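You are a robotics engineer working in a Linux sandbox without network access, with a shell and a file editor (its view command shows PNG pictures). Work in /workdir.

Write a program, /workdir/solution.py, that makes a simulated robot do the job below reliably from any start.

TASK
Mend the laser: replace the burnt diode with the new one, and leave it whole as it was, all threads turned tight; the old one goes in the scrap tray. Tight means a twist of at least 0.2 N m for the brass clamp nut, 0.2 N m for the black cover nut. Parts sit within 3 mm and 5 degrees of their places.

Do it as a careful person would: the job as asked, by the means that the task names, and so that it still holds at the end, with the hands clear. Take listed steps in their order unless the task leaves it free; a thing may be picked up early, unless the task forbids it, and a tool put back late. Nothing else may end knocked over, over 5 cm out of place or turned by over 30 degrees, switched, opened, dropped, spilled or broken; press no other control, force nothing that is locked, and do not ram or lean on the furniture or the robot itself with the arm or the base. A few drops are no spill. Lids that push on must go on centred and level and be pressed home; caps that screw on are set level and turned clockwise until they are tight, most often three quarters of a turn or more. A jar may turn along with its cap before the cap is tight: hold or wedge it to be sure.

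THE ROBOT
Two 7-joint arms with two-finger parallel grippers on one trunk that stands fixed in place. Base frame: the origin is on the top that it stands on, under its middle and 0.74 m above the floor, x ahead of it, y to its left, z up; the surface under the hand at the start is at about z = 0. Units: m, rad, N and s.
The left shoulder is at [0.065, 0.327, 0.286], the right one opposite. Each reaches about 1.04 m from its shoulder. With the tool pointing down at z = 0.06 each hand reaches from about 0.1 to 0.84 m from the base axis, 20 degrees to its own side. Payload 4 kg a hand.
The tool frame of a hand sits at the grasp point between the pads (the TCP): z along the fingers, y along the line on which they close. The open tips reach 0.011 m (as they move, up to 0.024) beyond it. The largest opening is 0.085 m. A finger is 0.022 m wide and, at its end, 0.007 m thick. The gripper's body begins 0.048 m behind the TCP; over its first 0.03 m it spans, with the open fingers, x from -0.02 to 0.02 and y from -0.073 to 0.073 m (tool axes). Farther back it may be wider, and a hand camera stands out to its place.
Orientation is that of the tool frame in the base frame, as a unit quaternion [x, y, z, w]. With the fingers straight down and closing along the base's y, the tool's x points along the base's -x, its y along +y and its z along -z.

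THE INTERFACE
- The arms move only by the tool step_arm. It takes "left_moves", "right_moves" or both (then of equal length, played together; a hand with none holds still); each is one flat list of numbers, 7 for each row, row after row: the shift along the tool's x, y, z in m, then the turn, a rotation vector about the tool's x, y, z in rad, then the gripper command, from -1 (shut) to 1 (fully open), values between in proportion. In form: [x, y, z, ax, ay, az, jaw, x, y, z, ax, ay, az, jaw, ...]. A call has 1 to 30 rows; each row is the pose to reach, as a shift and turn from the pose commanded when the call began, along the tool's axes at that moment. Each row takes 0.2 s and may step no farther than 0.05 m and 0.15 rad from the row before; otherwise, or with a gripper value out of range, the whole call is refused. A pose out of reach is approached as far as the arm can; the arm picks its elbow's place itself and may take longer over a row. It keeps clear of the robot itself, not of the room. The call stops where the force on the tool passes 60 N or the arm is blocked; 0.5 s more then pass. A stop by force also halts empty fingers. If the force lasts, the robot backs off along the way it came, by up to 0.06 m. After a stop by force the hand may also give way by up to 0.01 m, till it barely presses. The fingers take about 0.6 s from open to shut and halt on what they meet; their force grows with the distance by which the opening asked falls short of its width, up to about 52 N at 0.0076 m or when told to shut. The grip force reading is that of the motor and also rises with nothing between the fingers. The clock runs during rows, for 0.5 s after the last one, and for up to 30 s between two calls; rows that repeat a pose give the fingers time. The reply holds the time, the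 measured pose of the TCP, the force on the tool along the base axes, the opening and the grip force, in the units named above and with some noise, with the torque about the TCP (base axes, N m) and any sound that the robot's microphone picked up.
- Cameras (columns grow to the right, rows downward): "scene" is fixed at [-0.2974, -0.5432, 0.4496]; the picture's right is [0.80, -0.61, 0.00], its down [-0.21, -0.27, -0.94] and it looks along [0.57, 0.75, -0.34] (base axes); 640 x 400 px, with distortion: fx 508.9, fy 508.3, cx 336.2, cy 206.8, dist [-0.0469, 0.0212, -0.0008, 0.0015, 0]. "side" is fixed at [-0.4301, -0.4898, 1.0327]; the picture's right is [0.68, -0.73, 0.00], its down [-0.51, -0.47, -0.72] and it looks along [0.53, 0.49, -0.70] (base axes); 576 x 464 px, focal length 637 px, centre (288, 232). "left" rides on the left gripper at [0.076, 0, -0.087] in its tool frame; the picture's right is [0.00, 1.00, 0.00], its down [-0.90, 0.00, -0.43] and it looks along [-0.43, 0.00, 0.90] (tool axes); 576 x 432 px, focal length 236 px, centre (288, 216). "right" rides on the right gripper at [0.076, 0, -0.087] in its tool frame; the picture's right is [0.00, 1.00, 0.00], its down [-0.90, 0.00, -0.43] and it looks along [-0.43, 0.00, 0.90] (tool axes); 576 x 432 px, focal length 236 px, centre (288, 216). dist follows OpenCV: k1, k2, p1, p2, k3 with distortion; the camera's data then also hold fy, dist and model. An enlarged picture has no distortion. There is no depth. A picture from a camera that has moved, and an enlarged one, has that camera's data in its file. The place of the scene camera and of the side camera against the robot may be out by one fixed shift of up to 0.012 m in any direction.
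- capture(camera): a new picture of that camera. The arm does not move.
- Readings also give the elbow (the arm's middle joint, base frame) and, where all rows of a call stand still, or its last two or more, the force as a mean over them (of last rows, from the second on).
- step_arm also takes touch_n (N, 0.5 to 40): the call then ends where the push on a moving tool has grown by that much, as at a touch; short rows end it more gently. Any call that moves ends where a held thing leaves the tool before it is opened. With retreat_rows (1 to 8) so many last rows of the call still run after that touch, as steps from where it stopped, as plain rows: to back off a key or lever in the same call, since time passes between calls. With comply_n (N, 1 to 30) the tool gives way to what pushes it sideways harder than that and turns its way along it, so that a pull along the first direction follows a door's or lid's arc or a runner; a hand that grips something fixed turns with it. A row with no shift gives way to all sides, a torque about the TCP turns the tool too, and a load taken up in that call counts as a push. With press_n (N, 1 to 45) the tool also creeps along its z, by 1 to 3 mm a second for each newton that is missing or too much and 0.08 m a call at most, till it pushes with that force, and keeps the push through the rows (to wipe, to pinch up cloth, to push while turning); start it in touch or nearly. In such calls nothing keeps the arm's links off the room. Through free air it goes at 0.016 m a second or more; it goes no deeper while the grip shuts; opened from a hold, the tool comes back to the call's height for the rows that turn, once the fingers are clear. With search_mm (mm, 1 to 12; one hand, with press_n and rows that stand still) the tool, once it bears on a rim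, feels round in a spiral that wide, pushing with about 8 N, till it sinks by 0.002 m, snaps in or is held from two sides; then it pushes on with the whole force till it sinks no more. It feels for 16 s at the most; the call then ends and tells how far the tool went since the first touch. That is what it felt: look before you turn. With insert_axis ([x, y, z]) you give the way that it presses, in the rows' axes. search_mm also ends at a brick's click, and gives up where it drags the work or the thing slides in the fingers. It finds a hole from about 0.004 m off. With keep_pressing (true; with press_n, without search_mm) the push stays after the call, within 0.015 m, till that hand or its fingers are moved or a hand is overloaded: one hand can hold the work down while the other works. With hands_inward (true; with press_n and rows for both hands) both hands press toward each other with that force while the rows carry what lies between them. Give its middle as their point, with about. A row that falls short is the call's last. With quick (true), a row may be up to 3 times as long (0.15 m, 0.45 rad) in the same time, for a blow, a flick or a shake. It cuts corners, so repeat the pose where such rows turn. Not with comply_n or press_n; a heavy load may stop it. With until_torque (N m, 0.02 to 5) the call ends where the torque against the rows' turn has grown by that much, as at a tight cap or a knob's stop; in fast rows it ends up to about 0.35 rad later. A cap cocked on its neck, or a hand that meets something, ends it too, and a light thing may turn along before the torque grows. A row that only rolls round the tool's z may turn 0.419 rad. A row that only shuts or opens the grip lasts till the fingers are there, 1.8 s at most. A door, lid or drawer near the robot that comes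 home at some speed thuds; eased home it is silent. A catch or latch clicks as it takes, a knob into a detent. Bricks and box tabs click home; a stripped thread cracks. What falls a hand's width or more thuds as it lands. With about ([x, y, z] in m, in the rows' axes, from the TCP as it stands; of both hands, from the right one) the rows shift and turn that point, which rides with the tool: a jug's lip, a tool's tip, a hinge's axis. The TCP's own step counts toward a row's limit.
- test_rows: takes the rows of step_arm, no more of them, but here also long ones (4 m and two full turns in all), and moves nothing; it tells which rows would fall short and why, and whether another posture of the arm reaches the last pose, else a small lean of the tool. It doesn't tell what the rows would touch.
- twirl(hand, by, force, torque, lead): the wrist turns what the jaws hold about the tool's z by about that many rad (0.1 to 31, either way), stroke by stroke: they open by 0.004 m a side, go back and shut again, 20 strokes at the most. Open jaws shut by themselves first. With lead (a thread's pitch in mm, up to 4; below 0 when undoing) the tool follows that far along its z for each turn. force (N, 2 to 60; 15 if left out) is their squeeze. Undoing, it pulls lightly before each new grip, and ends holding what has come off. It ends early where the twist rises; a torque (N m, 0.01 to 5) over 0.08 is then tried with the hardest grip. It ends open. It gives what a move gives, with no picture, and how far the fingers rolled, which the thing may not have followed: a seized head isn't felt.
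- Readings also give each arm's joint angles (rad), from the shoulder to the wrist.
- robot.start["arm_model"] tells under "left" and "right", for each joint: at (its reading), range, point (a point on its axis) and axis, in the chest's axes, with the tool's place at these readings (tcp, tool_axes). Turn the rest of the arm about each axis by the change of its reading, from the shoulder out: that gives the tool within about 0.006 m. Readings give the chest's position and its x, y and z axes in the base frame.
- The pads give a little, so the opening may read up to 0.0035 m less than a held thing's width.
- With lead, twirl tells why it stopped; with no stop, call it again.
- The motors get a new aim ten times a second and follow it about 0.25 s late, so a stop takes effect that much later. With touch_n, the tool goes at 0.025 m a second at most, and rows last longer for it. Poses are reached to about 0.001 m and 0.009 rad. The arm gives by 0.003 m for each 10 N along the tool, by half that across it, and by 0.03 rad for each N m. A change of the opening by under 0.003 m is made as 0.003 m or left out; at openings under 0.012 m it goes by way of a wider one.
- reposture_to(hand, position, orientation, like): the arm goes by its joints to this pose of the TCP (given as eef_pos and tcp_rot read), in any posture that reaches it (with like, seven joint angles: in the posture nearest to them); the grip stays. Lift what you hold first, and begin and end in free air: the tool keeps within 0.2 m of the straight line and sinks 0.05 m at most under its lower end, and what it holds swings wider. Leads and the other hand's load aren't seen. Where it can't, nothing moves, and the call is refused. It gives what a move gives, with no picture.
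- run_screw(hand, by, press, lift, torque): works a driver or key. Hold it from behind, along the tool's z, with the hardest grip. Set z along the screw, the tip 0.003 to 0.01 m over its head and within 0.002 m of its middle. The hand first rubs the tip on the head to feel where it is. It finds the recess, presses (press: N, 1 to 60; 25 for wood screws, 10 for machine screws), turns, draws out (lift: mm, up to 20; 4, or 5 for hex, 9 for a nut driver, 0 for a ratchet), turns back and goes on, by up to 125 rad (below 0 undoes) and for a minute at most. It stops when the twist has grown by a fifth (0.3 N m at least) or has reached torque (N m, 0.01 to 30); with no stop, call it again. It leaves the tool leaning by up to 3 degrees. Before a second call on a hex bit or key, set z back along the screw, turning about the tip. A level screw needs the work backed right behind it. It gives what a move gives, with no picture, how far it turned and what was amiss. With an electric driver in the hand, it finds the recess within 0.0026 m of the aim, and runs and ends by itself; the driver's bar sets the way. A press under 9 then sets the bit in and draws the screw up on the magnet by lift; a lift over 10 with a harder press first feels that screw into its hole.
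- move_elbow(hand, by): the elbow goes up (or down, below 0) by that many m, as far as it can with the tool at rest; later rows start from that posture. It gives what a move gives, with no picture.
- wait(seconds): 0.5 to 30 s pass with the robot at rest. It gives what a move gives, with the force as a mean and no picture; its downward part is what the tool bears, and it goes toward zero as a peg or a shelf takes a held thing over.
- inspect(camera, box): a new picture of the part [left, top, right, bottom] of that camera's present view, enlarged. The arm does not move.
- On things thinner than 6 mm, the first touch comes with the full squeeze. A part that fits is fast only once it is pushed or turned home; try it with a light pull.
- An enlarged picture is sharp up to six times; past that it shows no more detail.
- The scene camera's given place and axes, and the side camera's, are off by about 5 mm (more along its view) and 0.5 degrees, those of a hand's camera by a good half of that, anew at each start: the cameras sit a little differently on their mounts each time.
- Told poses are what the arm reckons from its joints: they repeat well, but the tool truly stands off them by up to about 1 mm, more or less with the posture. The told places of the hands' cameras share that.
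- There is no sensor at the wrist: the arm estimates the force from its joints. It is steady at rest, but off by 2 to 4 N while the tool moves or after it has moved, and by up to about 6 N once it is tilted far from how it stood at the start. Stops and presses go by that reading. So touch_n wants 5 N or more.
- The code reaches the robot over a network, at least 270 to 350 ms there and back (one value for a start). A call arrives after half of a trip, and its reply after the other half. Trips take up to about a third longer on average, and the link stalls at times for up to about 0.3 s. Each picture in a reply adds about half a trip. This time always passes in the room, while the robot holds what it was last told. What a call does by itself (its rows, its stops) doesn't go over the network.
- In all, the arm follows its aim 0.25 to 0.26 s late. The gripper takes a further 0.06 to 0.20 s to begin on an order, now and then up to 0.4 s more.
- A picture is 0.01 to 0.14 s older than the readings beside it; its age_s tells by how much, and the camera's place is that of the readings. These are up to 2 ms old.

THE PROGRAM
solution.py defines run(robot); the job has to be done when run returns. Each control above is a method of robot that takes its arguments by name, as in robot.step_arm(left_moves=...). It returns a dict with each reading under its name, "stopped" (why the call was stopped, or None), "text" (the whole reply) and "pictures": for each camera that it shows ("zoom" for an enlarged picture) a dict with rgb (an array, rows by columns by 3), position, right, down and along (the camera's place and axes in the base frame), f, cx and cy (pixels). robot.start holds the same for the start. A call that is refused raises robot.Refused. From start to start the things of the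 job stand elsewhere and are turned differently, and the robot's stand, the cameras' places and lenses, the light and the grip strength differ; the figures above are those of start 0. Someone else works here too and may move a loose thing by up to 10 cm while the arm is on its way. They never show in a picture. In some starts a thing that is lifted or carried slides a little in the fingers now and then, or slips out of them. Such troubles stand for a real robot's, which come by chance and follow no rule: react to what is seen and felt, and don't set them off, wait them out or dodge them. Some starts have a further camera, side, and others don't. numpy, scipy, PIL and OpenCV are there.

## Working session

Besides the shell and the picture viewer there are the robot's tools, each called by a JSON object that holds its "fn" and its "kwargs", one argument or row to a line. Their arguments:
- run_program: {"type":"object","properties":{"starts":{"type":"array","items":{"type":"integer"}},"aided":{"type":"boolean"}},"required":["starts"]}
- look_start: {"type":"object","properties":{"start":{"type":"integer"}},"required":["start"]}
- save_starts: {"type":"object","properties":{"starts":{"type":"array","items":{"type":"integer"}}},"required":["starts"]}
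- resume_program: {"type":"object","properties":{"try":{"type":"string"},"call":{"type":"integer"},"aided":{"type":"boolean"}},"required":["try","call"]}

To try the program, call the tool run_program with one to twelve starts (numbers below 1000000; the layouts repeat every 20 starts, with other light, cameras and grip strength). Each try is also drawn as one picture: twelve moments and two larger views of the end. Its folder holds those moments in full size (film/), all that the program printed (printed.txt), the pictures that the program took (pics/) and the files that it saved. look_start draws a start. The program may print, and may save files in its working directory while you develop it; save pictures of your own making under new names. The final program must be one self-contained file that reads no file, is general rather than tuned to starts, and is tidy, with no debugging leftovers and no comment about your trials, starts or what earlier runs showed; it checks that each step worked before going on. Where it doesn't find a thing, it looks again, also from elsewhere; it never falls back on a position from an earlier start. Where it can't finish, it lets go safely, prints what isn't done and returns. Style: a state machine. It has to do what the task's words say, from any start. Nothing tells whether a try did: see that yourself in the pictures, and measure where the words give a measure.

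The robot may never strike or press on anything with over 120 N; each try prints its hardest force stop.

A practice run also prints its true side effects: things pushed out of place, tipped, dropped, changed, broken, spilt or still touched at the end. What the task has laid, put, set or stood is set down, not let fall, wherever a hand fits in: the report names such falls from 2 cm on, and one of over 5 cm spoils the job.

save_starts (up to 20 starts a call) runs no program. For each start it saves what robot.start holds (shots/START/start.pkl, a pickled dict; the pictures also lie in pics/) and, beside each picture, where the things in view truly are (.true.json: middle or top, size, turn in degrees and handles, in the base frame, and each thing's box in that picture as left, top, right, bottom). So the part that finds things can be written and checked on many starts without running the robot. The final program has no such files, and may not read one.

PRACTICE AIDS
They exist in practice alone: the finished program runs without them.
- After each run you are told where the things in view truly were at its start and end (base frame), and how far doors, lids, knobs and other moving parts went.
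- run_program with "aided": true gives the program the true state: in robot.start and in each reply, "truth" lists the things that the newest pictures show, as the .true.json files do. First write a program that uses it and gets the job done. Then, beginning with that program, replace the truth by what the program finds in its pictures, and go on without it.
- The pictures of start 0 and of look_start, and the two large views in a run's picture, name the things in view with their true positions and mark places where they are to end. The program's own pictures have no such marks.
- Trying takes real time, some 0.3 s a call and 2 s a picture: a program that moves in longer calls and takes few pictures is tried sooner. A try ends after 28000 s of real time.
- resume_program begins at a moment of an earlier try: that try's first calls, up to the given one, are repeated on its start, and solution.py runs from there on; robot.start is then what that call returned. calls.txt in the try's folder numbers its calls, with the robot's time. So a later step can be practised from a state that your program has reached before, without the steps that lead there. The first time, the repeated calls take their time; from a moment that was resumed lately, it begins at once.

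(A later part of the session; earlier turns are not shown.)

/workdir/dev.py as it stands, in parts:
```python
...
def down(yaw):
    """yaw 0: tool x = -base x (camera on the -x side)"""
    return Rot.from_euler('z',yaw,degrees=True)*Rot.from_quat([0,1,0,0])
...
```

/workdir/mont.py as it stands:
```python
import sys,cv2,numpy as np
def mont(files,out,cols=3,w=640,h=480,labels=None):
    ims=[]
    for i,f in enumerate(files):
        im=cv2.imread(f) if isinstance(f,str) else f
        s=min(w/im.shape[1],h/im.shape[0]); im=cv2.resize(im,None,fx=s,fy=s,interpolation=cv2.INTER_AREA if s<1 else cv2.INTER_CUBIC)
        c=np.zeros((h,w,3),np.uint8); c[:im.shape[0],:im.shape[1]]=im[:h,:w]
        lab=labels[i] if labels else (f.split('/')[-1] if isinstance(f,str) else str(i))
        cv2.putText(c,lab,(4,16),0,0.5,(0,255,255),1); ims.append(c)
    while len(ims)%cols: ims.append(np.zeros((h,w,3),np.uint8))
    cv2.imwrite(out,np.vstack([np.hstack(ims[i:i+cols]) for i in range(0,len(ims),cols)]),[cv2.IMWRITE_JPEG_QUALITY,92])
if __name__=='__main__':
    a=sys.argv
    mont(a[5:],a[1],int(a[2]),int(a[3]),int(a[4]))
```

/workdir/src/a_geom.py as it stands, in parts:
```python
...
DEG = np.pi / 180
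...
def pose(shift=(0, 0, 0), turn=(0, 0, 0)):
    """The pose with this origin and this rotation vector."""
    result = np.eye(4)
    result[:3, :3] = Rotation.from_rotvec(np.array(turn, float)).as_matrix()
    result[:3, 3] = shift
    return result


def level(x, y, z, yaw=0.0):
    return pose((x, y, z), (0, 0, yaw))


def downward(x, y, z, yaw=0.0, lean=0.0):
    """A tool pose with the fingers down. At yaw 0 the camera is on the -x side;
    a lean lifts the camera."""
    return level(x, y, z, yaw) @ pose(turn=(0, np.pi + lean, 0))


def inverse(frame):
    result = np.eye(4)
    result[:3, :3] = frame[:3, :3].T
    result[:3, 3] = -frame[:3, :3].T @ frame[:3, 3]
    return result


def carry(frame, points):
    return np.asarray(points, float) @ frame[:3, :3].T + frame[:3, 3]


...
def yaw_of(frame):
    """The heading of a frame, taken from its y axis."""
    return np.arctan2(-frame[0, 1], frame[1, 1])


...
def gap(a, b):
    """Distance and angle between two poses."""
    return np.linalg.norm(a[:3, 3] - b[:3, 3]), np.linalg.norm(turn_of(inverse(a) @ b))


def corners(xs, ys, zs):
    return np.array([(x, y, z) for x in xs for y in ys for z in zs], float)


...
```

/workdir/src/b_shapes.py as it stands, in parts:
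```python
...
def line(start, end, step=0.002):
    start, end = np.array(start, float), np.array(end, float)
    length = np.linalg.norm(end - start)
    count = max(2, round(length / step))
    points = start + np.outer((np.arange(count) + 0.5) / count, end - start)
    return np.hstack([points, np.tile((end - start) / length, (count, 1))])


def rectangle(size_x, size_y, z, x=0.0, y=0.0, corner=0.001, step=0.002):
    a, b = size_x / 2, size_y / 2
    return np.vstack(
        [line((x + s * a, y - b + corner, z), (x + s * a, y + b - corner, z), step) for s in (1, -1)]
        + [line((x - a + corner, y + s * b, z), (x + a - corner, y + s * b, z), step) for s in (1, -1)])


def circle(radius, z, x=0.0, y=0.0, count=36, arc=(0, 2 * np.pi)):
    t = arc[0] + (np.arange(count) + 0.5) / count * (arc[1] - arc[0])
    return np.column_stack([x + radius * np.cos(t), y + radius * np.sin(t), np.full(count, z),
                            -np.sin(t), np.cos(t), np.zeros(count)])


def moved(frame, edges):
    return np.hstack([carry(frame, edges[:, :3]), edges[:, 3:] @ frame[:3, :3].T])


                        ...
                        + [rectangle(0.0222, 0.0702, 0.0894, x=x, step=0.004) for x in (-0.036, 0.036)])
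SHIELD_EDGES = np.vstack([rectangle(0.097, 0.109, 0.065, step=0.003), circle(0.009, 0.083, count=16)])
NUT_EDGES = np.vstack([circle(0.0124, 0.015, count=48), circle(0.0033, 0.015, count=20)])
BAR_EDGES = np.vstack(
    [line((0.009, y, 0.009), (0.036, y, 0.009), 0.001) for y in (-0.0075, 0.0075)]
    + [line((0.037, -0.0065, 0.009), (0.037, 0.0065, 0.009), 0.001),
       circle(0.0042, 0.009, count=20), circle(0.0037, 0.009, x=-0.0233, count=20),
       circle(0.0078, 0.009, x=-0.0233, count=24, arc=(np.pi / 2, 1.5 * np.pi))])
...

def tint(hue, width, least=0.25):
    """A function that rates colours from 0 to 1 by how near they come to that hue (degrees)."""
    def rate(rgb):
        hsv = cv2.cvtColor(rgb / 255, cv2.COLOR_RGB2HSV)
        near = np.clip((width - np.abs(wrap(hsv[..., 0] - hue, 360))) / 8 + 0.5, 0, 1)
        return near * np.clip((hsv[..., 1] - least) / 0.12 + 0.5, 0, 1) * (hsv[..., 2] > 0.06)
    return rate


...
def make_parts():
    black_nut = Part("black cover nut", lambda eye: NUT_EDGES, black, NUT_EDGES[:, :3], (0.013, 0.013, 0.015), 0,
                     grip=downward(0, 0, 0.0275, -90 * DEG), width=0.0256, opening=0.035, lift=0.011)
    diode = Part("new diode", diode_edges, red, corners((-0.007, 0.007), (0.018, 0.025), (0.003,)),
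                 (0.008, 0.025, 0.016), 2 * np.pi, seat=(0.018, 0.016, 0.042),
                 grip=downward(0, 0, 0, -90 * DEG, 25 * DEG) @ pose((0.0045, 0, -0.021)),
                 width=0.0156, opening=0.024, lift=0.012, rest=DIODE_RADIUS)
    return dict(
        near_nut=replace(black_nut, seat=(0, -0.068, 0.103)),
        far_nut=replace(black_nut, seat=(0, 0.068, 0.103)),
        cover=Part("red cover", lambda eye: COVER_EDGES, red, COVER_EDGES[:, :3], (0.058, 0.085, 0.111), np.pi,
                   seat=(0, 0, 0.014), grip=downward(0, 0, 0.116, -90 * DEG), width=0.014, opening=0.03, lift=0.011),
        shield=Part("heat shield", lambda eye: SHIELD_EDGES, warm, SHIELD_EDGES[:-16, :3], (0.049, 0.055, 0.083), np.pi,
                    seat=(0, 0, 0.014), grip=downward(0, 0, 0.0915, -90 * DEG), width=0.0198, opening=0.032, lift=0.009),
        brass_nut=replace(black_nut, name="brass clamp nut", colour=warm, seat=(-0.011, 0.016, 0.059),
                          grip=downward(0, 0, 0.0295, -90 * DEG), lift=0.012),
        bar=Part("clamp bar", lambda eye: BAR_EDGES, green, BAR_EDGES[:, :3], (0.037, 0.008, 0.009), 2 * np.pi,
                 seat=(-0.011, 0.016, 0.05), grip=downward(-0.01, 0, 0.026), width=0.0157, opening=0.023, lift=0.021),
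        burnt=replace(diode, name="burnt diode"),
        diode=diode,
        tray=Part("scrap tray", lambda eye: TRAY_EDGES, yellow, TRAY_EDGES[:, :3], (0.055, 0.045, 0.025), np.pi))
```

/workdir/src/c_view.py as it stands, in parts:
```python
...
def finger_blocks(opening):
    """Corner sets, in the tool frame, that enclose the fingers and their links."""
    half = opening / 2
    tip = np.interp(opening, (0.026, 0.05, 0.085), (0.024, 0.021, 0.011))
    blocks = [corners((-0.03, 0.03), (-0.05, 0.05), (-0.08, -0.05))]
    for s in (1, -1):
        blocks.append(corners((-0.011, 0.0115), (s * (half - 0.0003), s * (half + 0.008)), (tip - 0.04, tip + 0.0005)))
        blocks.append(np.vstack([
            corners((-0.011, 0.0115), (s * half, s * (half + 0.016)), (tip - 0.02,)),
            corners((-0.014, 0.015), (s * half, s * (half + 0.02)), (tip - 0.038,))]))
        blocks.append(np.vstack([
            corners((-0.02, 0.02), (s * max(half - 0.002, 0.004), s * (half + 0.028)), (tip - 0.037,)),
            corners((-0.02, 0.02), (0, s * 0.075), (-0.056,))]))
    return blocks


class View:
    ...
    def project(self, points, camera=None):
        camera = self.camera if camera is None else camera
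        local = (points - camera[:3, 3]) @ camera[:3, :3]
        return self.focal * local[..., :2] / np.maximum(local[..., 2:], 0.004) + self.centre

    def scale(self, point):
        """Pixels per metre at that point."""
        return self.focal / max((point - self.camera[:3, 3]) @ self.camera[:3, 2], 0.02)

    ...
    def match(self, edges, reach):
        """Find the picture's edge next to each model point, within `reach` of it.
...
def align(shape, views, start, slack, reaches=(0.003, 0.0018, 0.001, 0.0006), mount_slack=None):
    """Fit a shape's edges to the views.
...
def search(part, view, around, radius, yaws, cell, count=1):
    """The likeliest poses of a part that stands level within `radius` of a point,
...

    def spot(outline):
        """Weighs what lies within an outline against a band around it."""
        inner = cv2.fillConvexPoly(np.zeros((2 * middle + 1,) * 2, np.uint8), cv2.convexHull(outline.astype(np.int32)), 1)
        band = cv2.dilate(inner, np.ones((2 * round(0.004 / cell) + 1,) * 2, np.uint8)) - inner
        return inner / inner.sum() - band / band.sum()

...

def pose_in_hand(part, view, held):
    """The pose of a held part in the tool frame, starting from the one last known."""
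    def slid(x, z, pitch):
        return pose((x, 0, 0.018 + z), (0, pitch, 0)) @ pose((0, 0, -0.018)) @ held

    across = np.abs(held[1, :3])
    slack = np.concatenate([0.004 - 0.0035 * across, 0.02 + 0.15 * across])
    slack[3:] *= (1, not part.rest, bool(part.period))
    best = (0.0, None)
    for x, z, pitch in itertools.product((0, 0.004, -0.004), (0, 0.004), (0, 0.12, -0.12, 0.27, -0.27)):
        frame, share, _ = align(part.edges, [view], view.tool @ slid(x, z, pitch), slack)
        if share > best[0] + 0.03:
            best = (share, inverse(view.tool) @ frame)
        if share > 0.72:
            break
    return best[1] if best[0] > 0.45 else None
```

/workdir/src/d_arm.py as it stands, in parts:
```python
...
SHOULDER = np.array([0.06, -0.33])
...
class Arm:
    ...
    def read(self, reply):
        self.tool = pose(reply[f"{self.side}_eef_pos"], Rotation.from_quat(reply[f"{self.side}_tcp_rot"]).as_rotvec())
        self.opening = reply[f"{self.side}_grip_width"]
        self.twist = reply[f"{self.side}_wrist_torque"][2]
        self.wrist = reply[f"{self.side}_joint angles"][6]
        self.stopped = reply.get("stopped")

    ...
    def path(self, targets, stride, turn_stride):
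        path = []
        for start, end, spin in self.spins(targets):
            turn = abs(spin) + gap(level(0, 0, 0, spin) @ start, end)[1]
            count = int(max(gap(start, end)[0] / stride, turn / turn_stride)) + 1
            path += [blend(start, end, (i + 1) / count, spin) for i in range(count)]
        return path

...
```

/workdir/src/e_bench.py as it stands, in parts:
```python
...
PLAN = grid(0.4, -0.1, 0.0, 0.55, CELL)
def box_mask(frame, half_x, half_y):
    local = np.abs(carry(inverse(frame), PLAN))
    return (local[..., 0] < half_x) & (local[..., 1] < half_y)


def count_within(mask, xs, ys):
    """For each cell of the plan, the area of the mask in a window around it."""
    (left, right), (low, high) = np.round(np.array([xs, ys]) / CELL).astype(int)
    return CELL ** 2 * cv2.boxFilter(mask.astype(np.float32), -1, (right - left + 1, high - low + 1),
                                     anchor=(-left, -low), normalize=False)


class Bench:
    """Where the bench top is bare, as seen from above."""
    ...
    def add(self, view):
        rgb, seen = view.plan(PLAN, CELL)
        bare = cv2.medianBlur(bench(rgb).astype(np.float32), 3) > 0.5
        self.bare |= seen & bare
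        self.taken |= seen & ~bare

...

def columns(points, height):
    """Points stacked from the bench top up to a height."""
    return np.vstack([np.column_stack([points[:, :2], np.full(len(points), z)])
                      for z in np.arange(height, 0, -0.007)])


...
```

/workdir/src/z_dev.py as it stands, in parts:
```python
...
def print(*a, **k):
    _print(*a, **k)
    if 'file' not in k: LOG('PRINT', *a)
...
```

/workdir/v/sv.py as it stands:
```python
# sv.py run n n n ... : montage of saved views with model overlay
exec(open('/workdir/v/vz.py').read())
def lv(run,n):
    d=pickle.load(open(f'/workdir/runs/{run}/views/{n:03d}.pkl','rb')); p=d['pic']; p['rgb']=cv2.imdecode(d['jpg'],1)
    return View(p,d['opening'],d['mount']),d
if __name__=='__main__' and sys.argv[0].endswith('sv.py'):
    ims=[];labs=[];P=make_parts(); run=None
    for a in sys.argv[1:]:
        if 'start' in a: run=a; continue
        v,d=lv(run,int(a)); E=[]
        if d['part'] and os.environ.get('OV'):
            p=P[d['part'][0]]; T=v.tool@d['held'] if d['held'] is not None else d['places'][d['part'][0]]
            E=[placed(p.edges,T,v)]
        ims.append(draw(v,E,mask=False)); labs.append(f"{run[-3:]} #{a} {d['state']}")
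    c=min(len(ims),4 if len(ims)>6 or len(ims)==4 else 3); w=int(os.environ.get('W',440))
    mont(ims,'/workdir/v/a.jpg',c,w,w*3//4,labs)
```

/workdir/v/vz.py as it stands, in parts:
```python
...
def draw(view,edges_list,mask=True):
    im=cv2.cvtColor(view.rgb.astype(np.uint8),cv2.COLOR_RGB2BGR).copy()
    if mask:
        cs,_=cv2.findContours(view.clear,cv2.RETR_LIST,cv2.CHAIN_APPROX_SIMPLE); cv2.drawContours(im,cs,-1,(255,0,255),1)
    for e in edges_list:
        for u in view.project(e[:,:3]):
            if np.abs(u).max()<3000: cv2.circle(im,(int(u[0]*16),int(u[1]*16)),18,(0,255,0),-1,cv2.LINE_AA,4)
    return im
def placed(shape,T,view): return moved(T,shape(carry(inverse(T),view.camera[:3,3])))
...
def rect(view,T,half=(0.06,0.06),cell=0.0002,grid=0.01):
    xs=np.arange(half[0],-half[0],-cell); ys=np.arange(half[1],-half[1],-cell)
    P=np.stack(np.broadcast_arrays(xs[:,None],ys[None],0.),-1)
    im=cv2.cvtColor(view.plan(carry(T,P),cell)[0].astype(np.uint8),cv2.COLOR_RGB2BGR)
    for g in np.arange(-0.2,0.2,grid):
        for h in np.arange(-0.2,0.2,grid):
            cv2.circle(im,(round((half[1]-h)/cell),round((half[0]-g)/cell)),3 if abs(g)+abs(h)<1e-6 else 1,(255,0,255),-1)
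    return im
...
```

View /workdir/v/a.jpg

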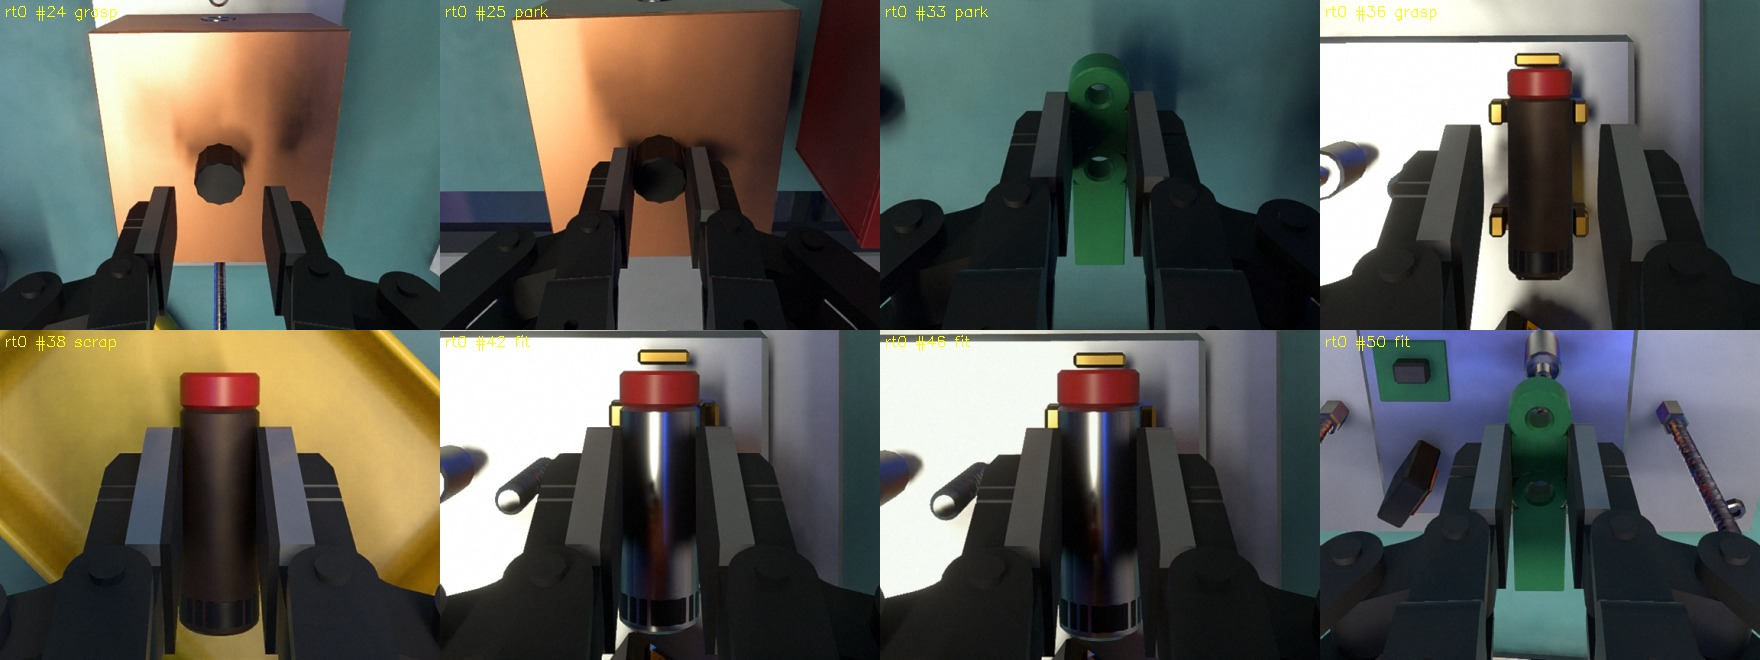

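```bash
cd /workdir; cat > v/t4.py <<'E'
exec(open('/workdir/v/sv.py').read().split("if __name__")[0])
R='021_start0'
def r(n,x,y,z,yaw,h,cell):
    v,d=lv(R,n); return rect(v,level(x,y,z,yaw*DEG),h,cell,0.005)
ims=[r(49,0.545,-0.1678-0.003,0.009,-90.4+90,(.015,.04),0.08/1400),r(32,0.1984+0.003,0.1356,0.059,90,(.015,.04),0.08/1400)]
a=np.vstack(ims)
ims=[r(36,0.2281,0.1364,0.042,0,(.012,.028),0.056/700),r(41,0.3138,-0.0907,0.008,-9.9,(.012,.028),0.056/700)]
b=np.hstack(ims); b=cv2.resize(b,(a.shape[1],b.shape[0]))
cv2.imwrite('v/a.jpg',np.vstack([a,b]))
E
python3 v/t4.py
```

```text
(no output)
```

View /workdir/v/a.jpg

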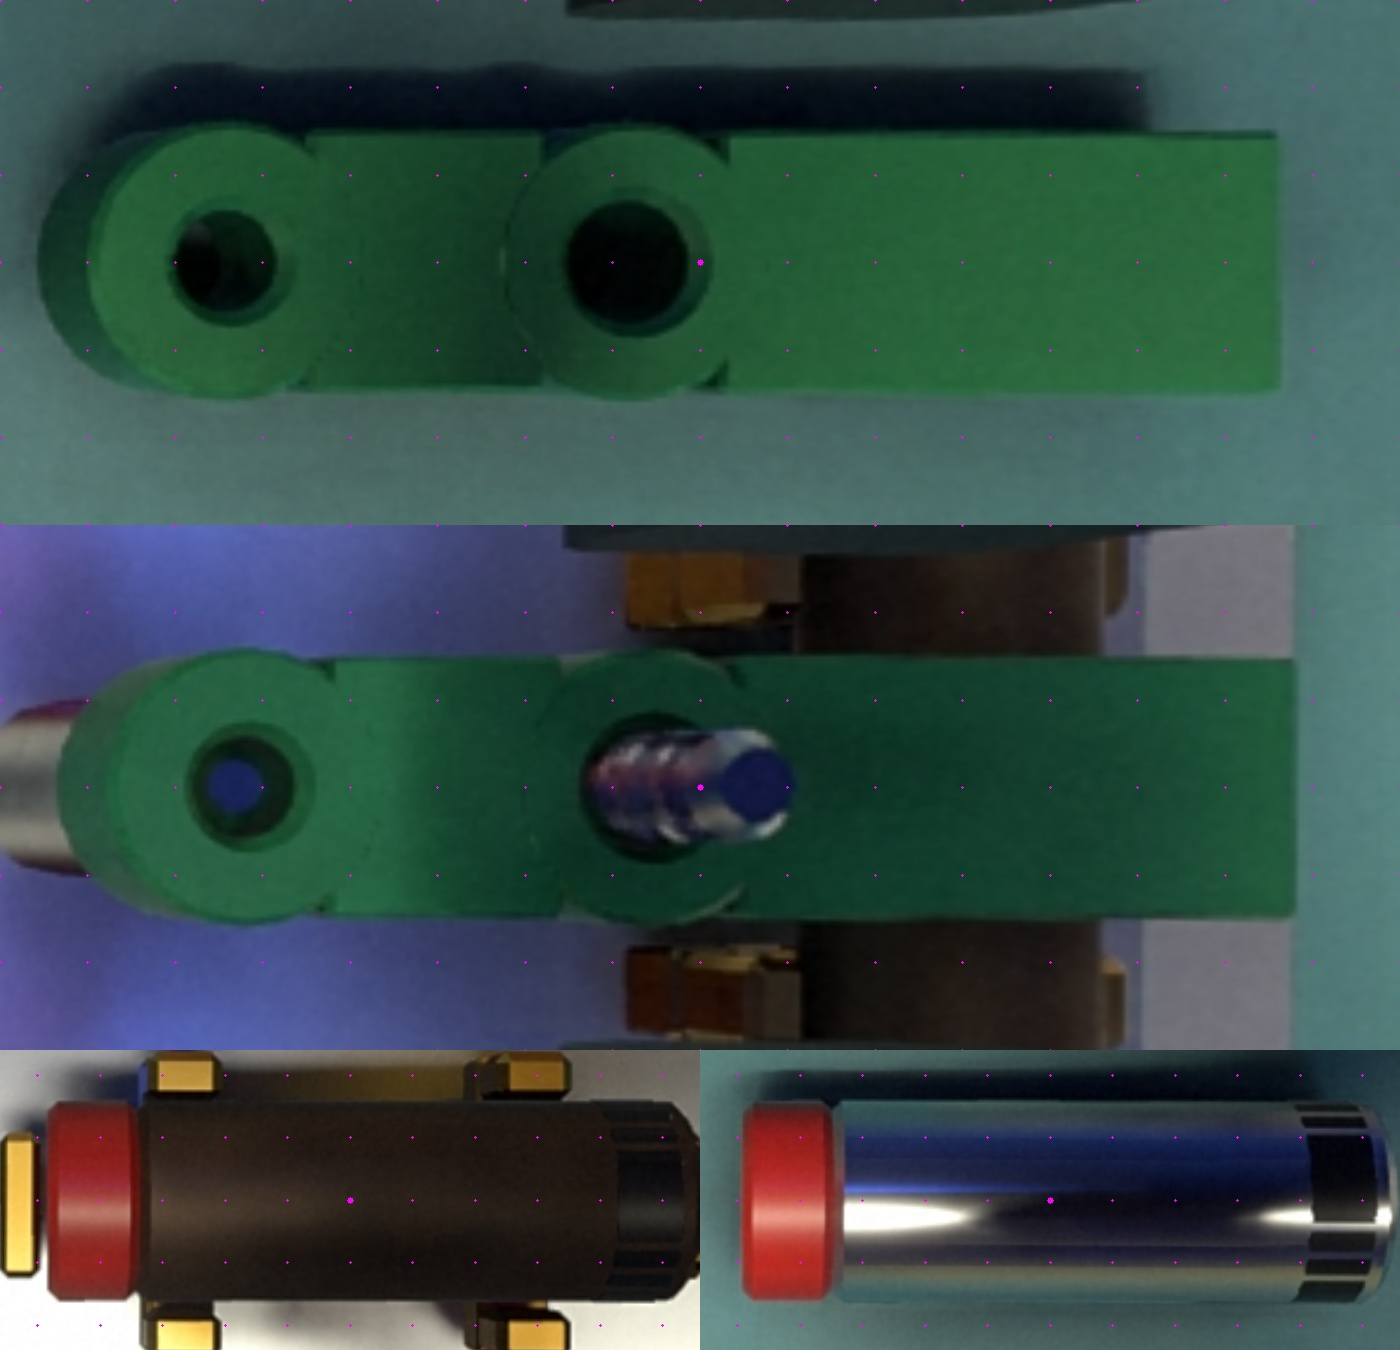

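```bash
cd /workdir; cat > v/t5.py <<'E'
exec(open('/workdir/v/sv.py').read().split("if __name__")[0])
from scipy.optimize import least_squares
import re
def fitdims(model,names,d0,items,iters=5):
    d=np.array(d0,float); S=np.zeros((len(items),4))
    def T(i,s): return items[i][1]@level(s[0],s[1],s[2],s[3])
    for reach in (0.0015,0.001,0.0006,0.0005,0.0004)[:iters]:
        M=[]
        for i,(v,_) in enumerate(items):
            eye=carry(inverse(T(i,S[i])),v.camera[:3,3]); E=moved(T(i,S[i]),model(d/1000,eye))
            P,n,f,w,sp=v.match(E,reach); idx=[np.flatnonzero((E[:,:3]==p).all(1))[0] for p in P]
            M.append((idx,n,f,w,eye,v.scale(E[:,:3].mean(0))/1000))
        def res(x):
            dd=x[:len(d)]; s=x[len(d):].reshape(-1,4)/1000; out=[(dd-np.array(d0))/1.0*0.05,s[:,2]*1000/0.4*0.15,s[:,3]*0.1]
            for i,(v,_) in enumerate(items):
                idx,n,f,w,eye,sc=M[i]; out.append(((v.project(carry(T(i,s[i]),model(dd/1000,eye)[idx,:3]))-f)*n).sum(1)/sc*w)
            return np.concatenate(out)
        r=least_squares(res,np.r_[d,S.ravel()*1000],loss='soft_l1',f_scale=0.08,max_nfev=8,diff_step=None); d=r.x[:len(d)]; S=r.x[len(d):].reshape(-1,4)/1000
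    print(dict(zip(names,d.round(2).tolist())),'mad',np.median(np.abs(r.fun)).round(3),'dz',(S[:,2]*1000).round(1))
    return d,[T(i,S[i]) for i in range(len(items))]
def seen(run,pat,zs):
    out=[]
    for l in open(f'/workdir/runs/{run}/log.txt'):
        m=re.search(r'see#(\d+) ([a-z ]+) \(([-\d.]+),([-\d.]+),([-\d.]+)\|y([-\d.]+)',l)
        if m and re.search(pat,m.group(2)):
            n,_,x,y,z,a=m.groups(); v,d=lv(run,int(n)); z=float(z)/1000; z0=min(zs,key=lambda q:abs(q-z))
            if d['laser'] is None or abs(z0-z)>0.005 or v.camera[2,3]-z>0.27: continue
            p=np.array([float(x)/1000,float(y)/1000,z]); c=v.camera[:3,3]; p=c+(p-c)*(z0-c[2])/(z-c[2])
            out.append((v,level(*p,float(a)*DEG)))
    return out
def L(a,b,n):
    a,b=np.array(a),np.array(b); return line(a,b,np.linalg.norm(b-a)/n)
def nutm(d,eye):
    t=np.arctan2(eye[1],eye[0])
    return np.vstack([circle(d[0],0.015,count=20,arc=(t+1.7,t+2*np.pi-1.7)),circle(d[1],0.015,count=20,arc=(t-1.3,t+1.3)),circle(d[2],0.015,count=20)])
def barm(d,eye):
    t=np.arctan2(eye[1],eye[0]+0.023)
    return np.vstack([L((0.007,s*d[0],0.0087),(0.035,s*d[0],0.0087),24) for s in(1,-1)]+[L((-0.017,s*d[0],0.0087),(-0.007,s*d[0],0.0087),8) for s in(1,-1)]+[L((d[1],-.006,.0088),(d[1],.006,.0088),14),
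      circle(d[2],0.0083,count=20),circle(d[3],0.0083,x=d[4],count=20),circle(d[5],0.0007,x=d[4],count=20,arc=(np.pi-1.2,np.pi+1.2))]+[circle(d[6],0.0083,x=d[4],count=6,arc=(s*1.57-.3,s*1.57+.3)) for s in(1,-1)])
def diom(d,eye):
    towards=np.arctan2(eye[2],eye[0]); limb=np.arccos(0.008/np.hypot(eye[0],eye[2])); E=[]
    for a in (towards-limb,towards+limb):
        for r,y0,y1,n in((d[0],-0.018,0.016,16),(d[1],0.0188,0.024,8),(d[2],-0.0235,-0.0195,6)): E.append(L((r*np.cos(a),y0,r*np.sin(a)),(r*np.cos(a),y1,r*np.sin(a)),n))
    for y,r in((0.025,0.0074),(d[3],0.0078),(d[4],0.008),(d[5],0.008)):
        E.append(moved(pose((0,y,0),(np.pi/2,0,0)),circle(r,0,count=14,arc=(towards-1.1,towards+1.1))))
    return np.vstack(E)
def shm(d,eye): return np.vstack([L((s*d[0],-.052,.065),(s*d[0],.052,.065),34) for s in(1,-1)]+[L((-.046,s*d[1],.065),(.046,s*d[1],.065),30) for s in(1,-1)]+[circle(d[2],0.083,count=16)])
if sys.argv[0].endswith('t5.py'):
    R=sys.argv[1]; ims=[]
    for pat,zs,m,names,d0 in(('nut',(0,0.103,0.059),nutm,'far near hole'.split(),[12.5,12.4,3.3]),('bar',(0,0.05),barm,'half end studr pinr pinx botr sider'.split(),[7.4,36.8,3.55,2.95,-23,8,8]),
        ('burnt',(0.012,0.042),diom,'body cap band capy bandy endy'.split(),[8,8,8,18,-19.2,-24]),('new',(0.008,0.042),diom,'body cap band capy bandy endy'.split(),[8,8,8,18,-19.2,-24]),('shield',(0,0.014),shm,'x y k'.split(),[48.5,54.5,9])):
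        it=seen(R,pat,zs)[:9]; print(pat,len(it),end=' '); d,Ts=fitdims(m,names,d0,it)
        for k in (1,2):
            v=it[k][0]; ims.append(draw(v,[placed(lambda e:m(d/1000,e),Ts[k],v)],False))
    mont(ims[:8],'v/a.jpg',4,500,375)
E
time python3 v/t5.py 021_start0
```

```text
nut 9 {'far': 12.81, 'near': 12.49, 'hole': 3.32} mad 0.028 dz [-0. -0. -0.  0. -0. -0.  0. -0. -0.]
bar 9 {'half': 7.48, 'end': 37.21, 'studr': 3.64, 'pinr': 3.1, 'pinx': -23.14, 'botr': 7.77, 'sider': 7.93} mad 0.057 dz [ 0.2  0.  -0.   0.1 -0.1 -1.9 -0.   0.   0.3]
burnt 3 {'body': 7.96, 'cap': 7.97, 'band': 8.04, 'capy': 18.7, 'bandy': -18.41, 'endy': -24.87} mad 0.043 dz [-0.   0.2 -0.3]
new 5 {'body': 8.0, 'cap': 7.98, 'band': 7.93, 'capy': 18.11, 'bandy': -18.42, 'endy': -23.33} mad 0.04 dz [ 0.  -0.1 -0.  -0.3  1.7]
shield 3 {'x': 48.14, 'y': 54.07, 'k': 9.06} mad 0.048 dz [ 0.2  0.2 -0.1]
real	0m11.886s
user	0m17.209s
sys	0m0.316s
```

View /workdir/v/a.jpg

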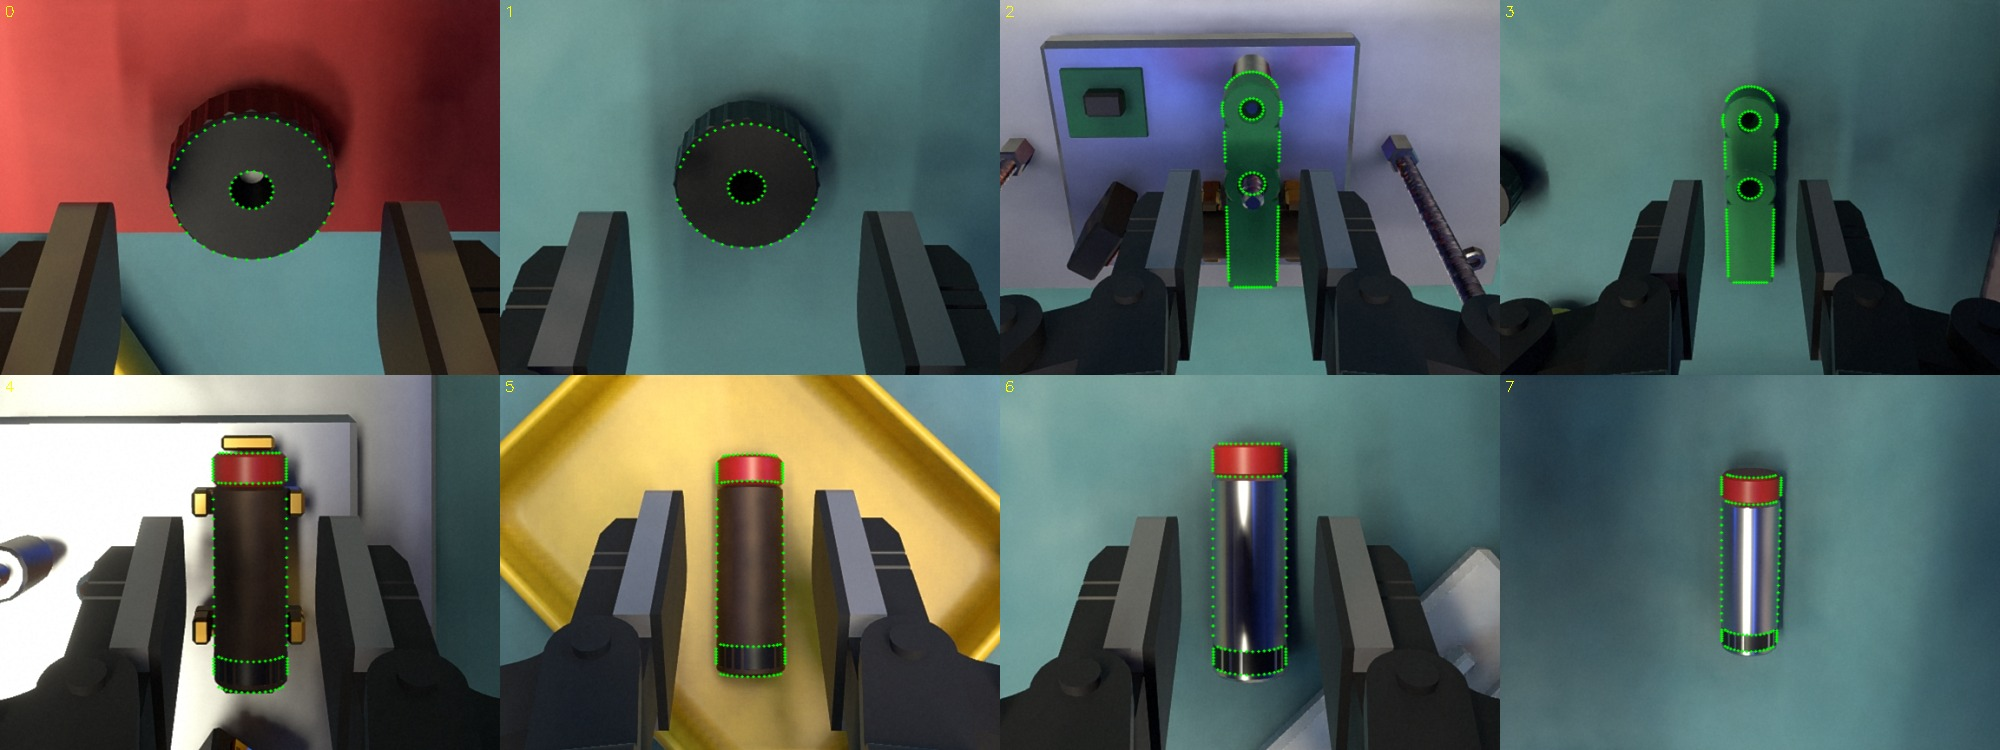

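```bash
cd /workdir; ls runs/021_start0/film | tr '\n' ' '; tail -12 runs/021_start0/calls.txt | cut -c1-200; python3 mont.py v/a.jpg 2 640 480 $(ls runs/021_start0/film/*.png | tail -2)
```

```text
00_0s.png 01_59s.png 02_100s.png 03_169s.png 04_267s.png 05_378s.png 06_587s.png 07_769s.png 08_947s.png 09_1165s.png 10_1360s.png 11_1662s.png 1137 1647.0 s test_rows
1138 1647.4 s test_rows
1139 1650.9 s step_arm
1140 1652.6 s step_arm
1141 1653.9 s step_arm
1142 1654.2 s test_rows
1143 1656.4 s step_arm
1144 1657.5 s step_arm
1145 1657.8 s test_rows
1146 1659.1 s step_arm
1147 1660.1 s step_arm
1148 1661.6 s step_arm
```

View /workdir/v/a.jpg

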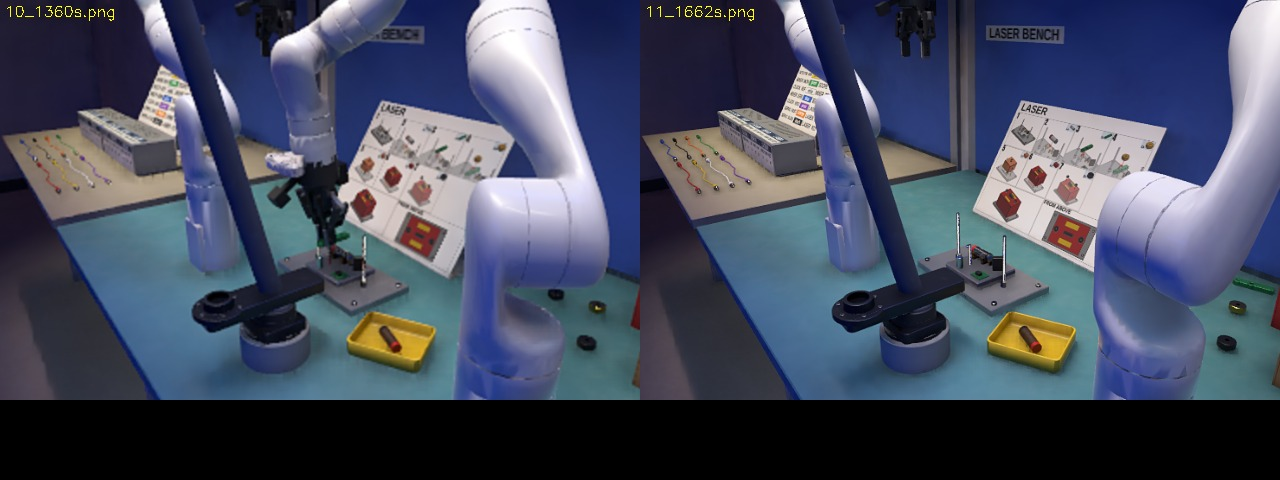

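```bash
cd /workdir; python3 - <<'E'
exec(open('/workdir/v/sv.py').read().split("if __name__")[0])
im=cv2.imread('runs/021_start0/film.png'); print(im.shape)
h=im.shape[0]; a=im[int(h*0.55):]
v1,_=lv('021_start0',7); v2,_=lv('021_start0',10); v3,_=lv('021_start0',102)
mont([a[:,:a.shape[1]//2],a[:,a.shape[1]//2:],draw(v2,[]),draw(v3,[])],'v/a.jpg',2,700,500)
E
grep -n "1137 1647" runs/021_start0/log.txt | cut -c1-300; ls runs/021_start0
```

```text
(1000, 1280, 3)
288:[1137 1647]     test row 5, 6 (row 5: joint 4 at its end (1 is at the shoulder); short by 0.069 m and 0.0 rad; no clear posture reaches the last pose from here; i
calls.txt
film
film.png
log.txt
pics
printed.txt
solution.py
views
```

View /workdir/v/a.jpg

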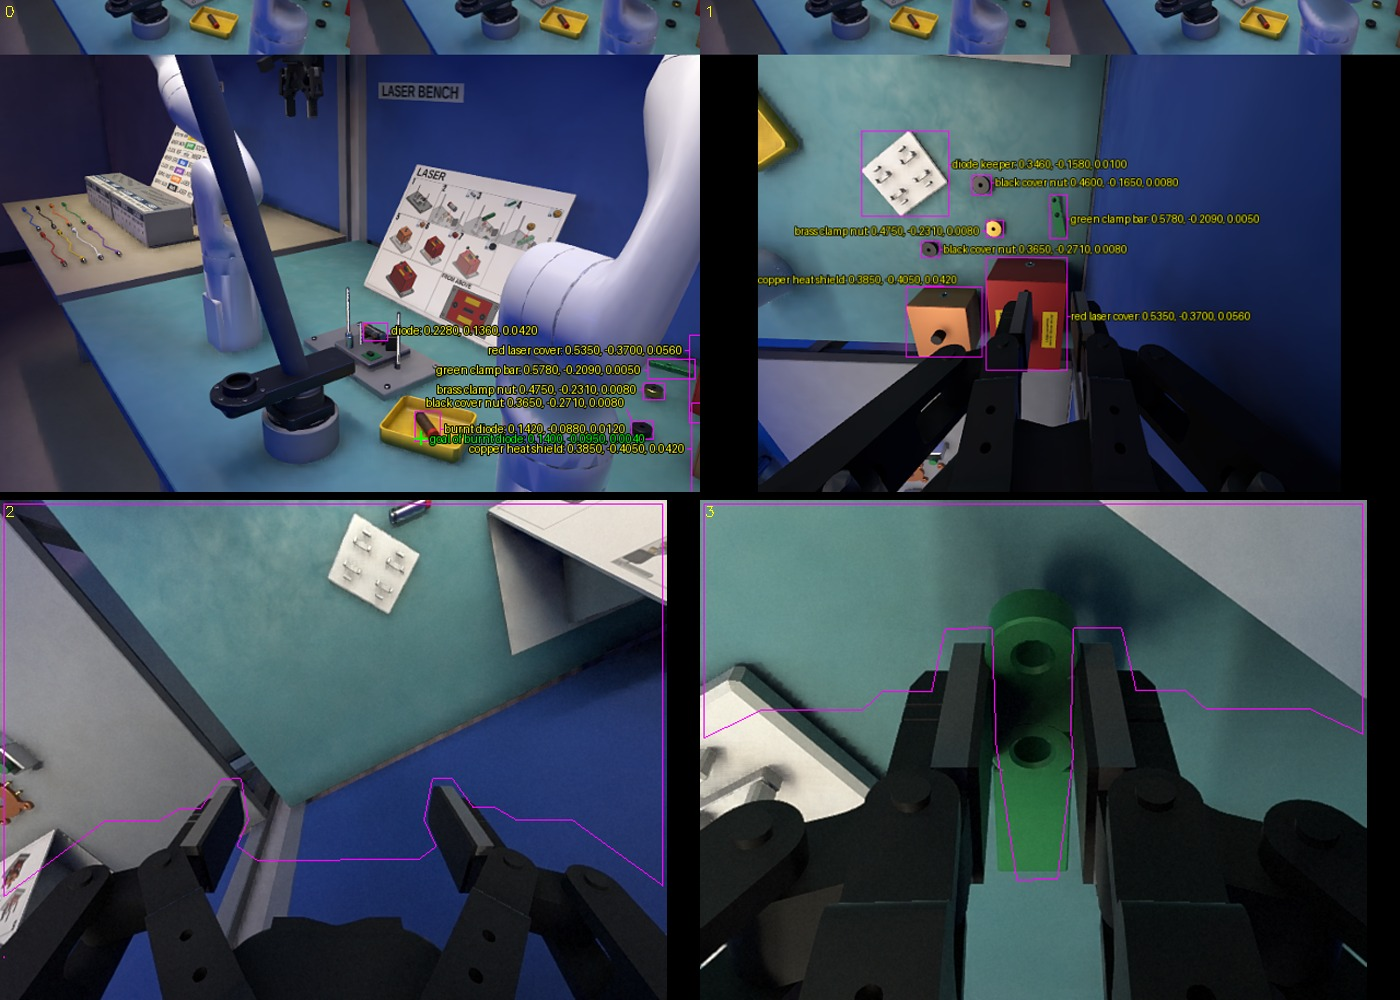

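```bash
cd /workdir; python3 - <<'E'
s=open('src/b_shapes.py').read()
a=s.index("SHIELD_EDGES"); b=s.index("def tint(")
s=s[:a]+'''SHIELD_EDGES = np.vstack([rectangle(0.0963, 0.1082, 0.065, step=0.003), circle(0.009, 0.083, count=16)])
TRAY_EDGES = rectangle(0.11, 0.09, 0.025, corner=0.014, step=0.003)
BAR_PIN = -0.0231
DIODE_RADIUS = 0.008


def nut_edges(eye):
    towards = np.arctan2(eye[1], eye[0])
    return np.vstack([circle(0.0125, 0.015, count=20, arc=(towards - 1.3, towards + 1.3)),
                      circle(0.0128, 0.015, count=28, arc=(towards + 1.6, towards + 2 * np.pi - 1.6)),
                      circle(0.0033, 0.015, count=20)])


def bar_edges(eye):
    """The clamp bar; its origin is under the hole for the stud."""
    edges = [line((x0, y, 0.0087), (x1, y, 0.0087), 0.0012)
             for x0, x1 in ((0.007, 0.036), (-0.017, -0.007)) for y in (-0.0075, 0.0075)]
    edges += [circle(0.0079, 0.0083, x=BAR_PIN, count=6, arc=(side - 0.3, side + 0.3)) for side in (-np.pi / 2, np.pi / 2)]
    edges += [circle(0.0078, 0.0007 if eye[0] < BAR_PIN else 0.0087, x=BAR_PIN, count=20, arc=(1.95, 4.33)),
              line((0.0372, -0.006, 0.0088 * (eye[0] < 0.037)), (0.0372, 0.006, 0.0088 * (eye[0] < 0.037)), 0.0008),
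              circle(0.0036, 0.0083, count=20), circle(0.0031, 0.0083, x=BAR_PIN, count=20)]
    return np.vstack(edges)


def diode_edges(eye):
    """The outline and rings of a diode as seen from `eye`; its red end lies at +y."""
    towards = np.arctan2(eye[2], eye[0])
    limb = np.arccos(DIODE_RADIUS / max(np.hypot(eye[0], eye[2]), 0.02))
    edges = []
    for angle in (towards - limb, towards + limb):
        x, z = DIODE_RADIUS * np.cos(angle), DIODE_RADIUS * np.sin(angle)
        edges += [line((x, start, z), (x, end, z), step)
                  for start, end, step in ((-0.0232, -0.0186, 0.0007), (-0.018, 0.0165, 0.002), (0.019, 0.024, 0.0005))]
    for y, radius, count in ((0.025, 0.0074, 16), (0.0182, 0.0078, 14), (-0.0184, 0.008, 14), (-0.0234, 0.008, 8), (-0.025, 0.0073, 8)):
        side = towards + np.pi * (abs(y) > 0.024 and eye[1] / y > 1)
        ring = circle(radius, 0, count=count, arc=(side - 1.1, side + 1.1))
        edges.append(moved(pose((0, y, 0), (np.pi / 2, 0, 0)), ring))
    return np.vstack(edges)


'''+s[b:]
s=s.replace('lambda eye: NUT_EDGES, black, NUT_EDGES[:, :3],','nut_edges, black, circle(0.0125, 0.015)[:, :3],')
s=s.replace('lambda eye: BAR_EDGES, green, BAR_EDGES[:, :3],','bar_edges, green, corners((-0.03, 0.037), (-0.0075, 0.0075), (0.009,)),')
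s=s.replace('grip=downward(0, 0, 0.0915, -90 * DEG), width=0.0198','grip=downward(0, 0, 0.0905, -105 * DEG), width=0.0196')
open('src/b_shapes.py','w').write(s)

s=open('src/c_view.py').read()
s=s.replace("""(s * max(half - 0.002, 0.004), s * (half + 0.028)), (tip - 0.037,)),
            corners((-0.02, 0.02), (0, s * 0.075), (-0.056,))]))""","""(s * (half + 0.0005), s * (half + 0.028)), (tip - 0.037,)),
            corners((-0.02, 0.02), (s * 0.008, s * (0.06 + 0.3 * half)), (-0.056,))]))""")
a=s.index("def pose_in_hand(")
s=s[:a]+'''def pose_in_hand(part, view, held):
    """The pose of a held part in the tool frame, or None. Between the pads it can
    slide and pitch; it is taken to have stayed as `held` unless the picture differs."""
    pivot = level(*carry(view.tool, (0, 0, 0.019)), yaw_of(view.tool))
    within = inverse(pivot) @ view.tool @ held

    def shape(eye):
        return moved(within, part.edges(carry(inverse(within), eye)))

    slide = 0.0004 if part.size[2] < 0.05 else 0.002
    frame, best, _ = align(shape, [view], pivot, (slide, 0.0005, 0.0012, 0.006, 0.02, 0.02), (0.0018, 0.001, 0.0006))
    if best < 0.8 or gap(pivot, frame)[0] > 0.001:
        for x, z, pitch in itertools.product((0, 0.004, -0.004), (0, -0.005), (0, 0.12, -0.12, 0.27, -0.27)):
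            other, share, _ = align(shape, [view], pivot @ pose((x, 0, z), (0, pitch, 0)), (0.002, 0.0005, 0.005, 0.01, 0.1, 0.04))
            if share > best + 0.04:
                frame, best = other, share
            if share > 0.8:
                break
    return inverse(view.tool) @ frame @ within if best > 0.5 else None

'''
open('src/c_view.py','w').write(s)

s=open('src/e_bench.py').read()
a=s.index("    def spot("); b=s.index("def columns(")
s=s[:a]+'''    def spot(self, part, yaw, others, spared):
        """A pose on the bare top for a part, with room for the hand that sets it down."""
        low = self.taken | ~self.bare
        walls = cv2.morphologyEx(low.astype(np.uint8), cv2.MORPH_OPEN, np.ones((25, 25), np.uint8)) > 0
        tall = part.size[2] > 0.05
        for other in others:
            low |= box_mask(other.place, other.size[0] + 0.008, other.size[1] + 0.008)
            if other.size[2] > 0.05 and not tall:
                walls |= box_mask(other.place, *other.size[:2])
        for other in spared:
            low |= np.linalg.norm(PLAN[..., :2] - other.place[:2, 3], axis=2) < (0.1 if tall else 0.045)
        half_x, half_y = np.abs(level(0, 0, 0, yaw)[:2, :2]) @ part.size[:2]
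        reach = np.linalg.norm(PLAN[..., :2] - SHOULDER, axis=2)
        cost = np.linalg.norm(PLAN[..., :2] - ((0.32, -0.6) if tall else (0.33, -0.12)), axis=2)
        cost += 1000 * ((reach < (0.26 if tall else 0.28)) | (reach > 0.85) | (PLAN[..., 0] < 0.15))
        for margin, weight in ((0.012, 1e5), (0.025, 100)):
            x, y = max(half_x, 0.024) + margin, half_y + margin
            cost += weight * count_within(low, (-x, x), (-y, y))
        behind = 0.13 if part.rest else 0.055
        for margin, weight in ((0, 1e4), (0.025, 20)):
            cost += weight * count_within(walls, (-0.08 - margin, 0.08 + margin), (-behind - margin, 0.115))
        x, y, _ = PLAN[np.unravel_index(cost.argmin(), cost.shape)]
        return level(x, y, part.rest, yaw) if cost.min() < 5 else None


'''+s[b:]
open('src/e_bench.py','w').write(s)
E
cat > v/t6.py <<'E'
exec(open('/workdir/v/sv.py').read().split("if __name__")[0])
ims=[];labs=[]
for run in sys.argv[1:]:
    B=Bench(); P=make_parts(); last=None
    for n in range(1,16):
        if not os.path.exists(f'runs/{run}/views/{n:03d}.pkl'): break
        v,d=lv(run,n)
        if d['state']=='survey' and v.focal<240: B.add(v)
        if d['state'] in('survey','find'): last=d
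    for k in P: P[k].place=last['places'][k]
    im=np.zeros(PLAN.shape,np.uint8); im[B.bare]=(160,160,60); im[B.bare&B.taken]=(70,70,30); im[B.taken&~B.bare]=(60,60,60)
    for k,c in (('near_nut',(0,0,0)),('far_nut',(0,0,0)),('cover',(0,0,255)),('shield',(0,128,255)),('brass_nut',(0,255,255)),('bar',(0,255,0)),('burnt',(255,255,255))):
        p=P[k]; T=B.spot(p,-90*DEG*(k=='bar'),[o for o in P.values() if o is not p and o.place is not None],[P['tray'],P['diode']])
        if T is None: print(run,k,'no room'); continue
        p.place=T; im[box_mask(T,*p.size[:2])]=c
    im[box_mask(P['diode'].place,0.008,0.025)]=(255,0,255)
    im=im.transpose(1,0,2)[::-1,::-1][35:]; ims.append(cv2.resize(im,None,fx=2,fy=2,interpolation=0)); labs.append(run)
mont(ims,'v/a.jpg',4,442,372,labs)
E
python3 v/t6.py 020_start{0,1,2,3,4,5,6,7,8,9,10,11}
```

```text
020_start7 burnt no room
```

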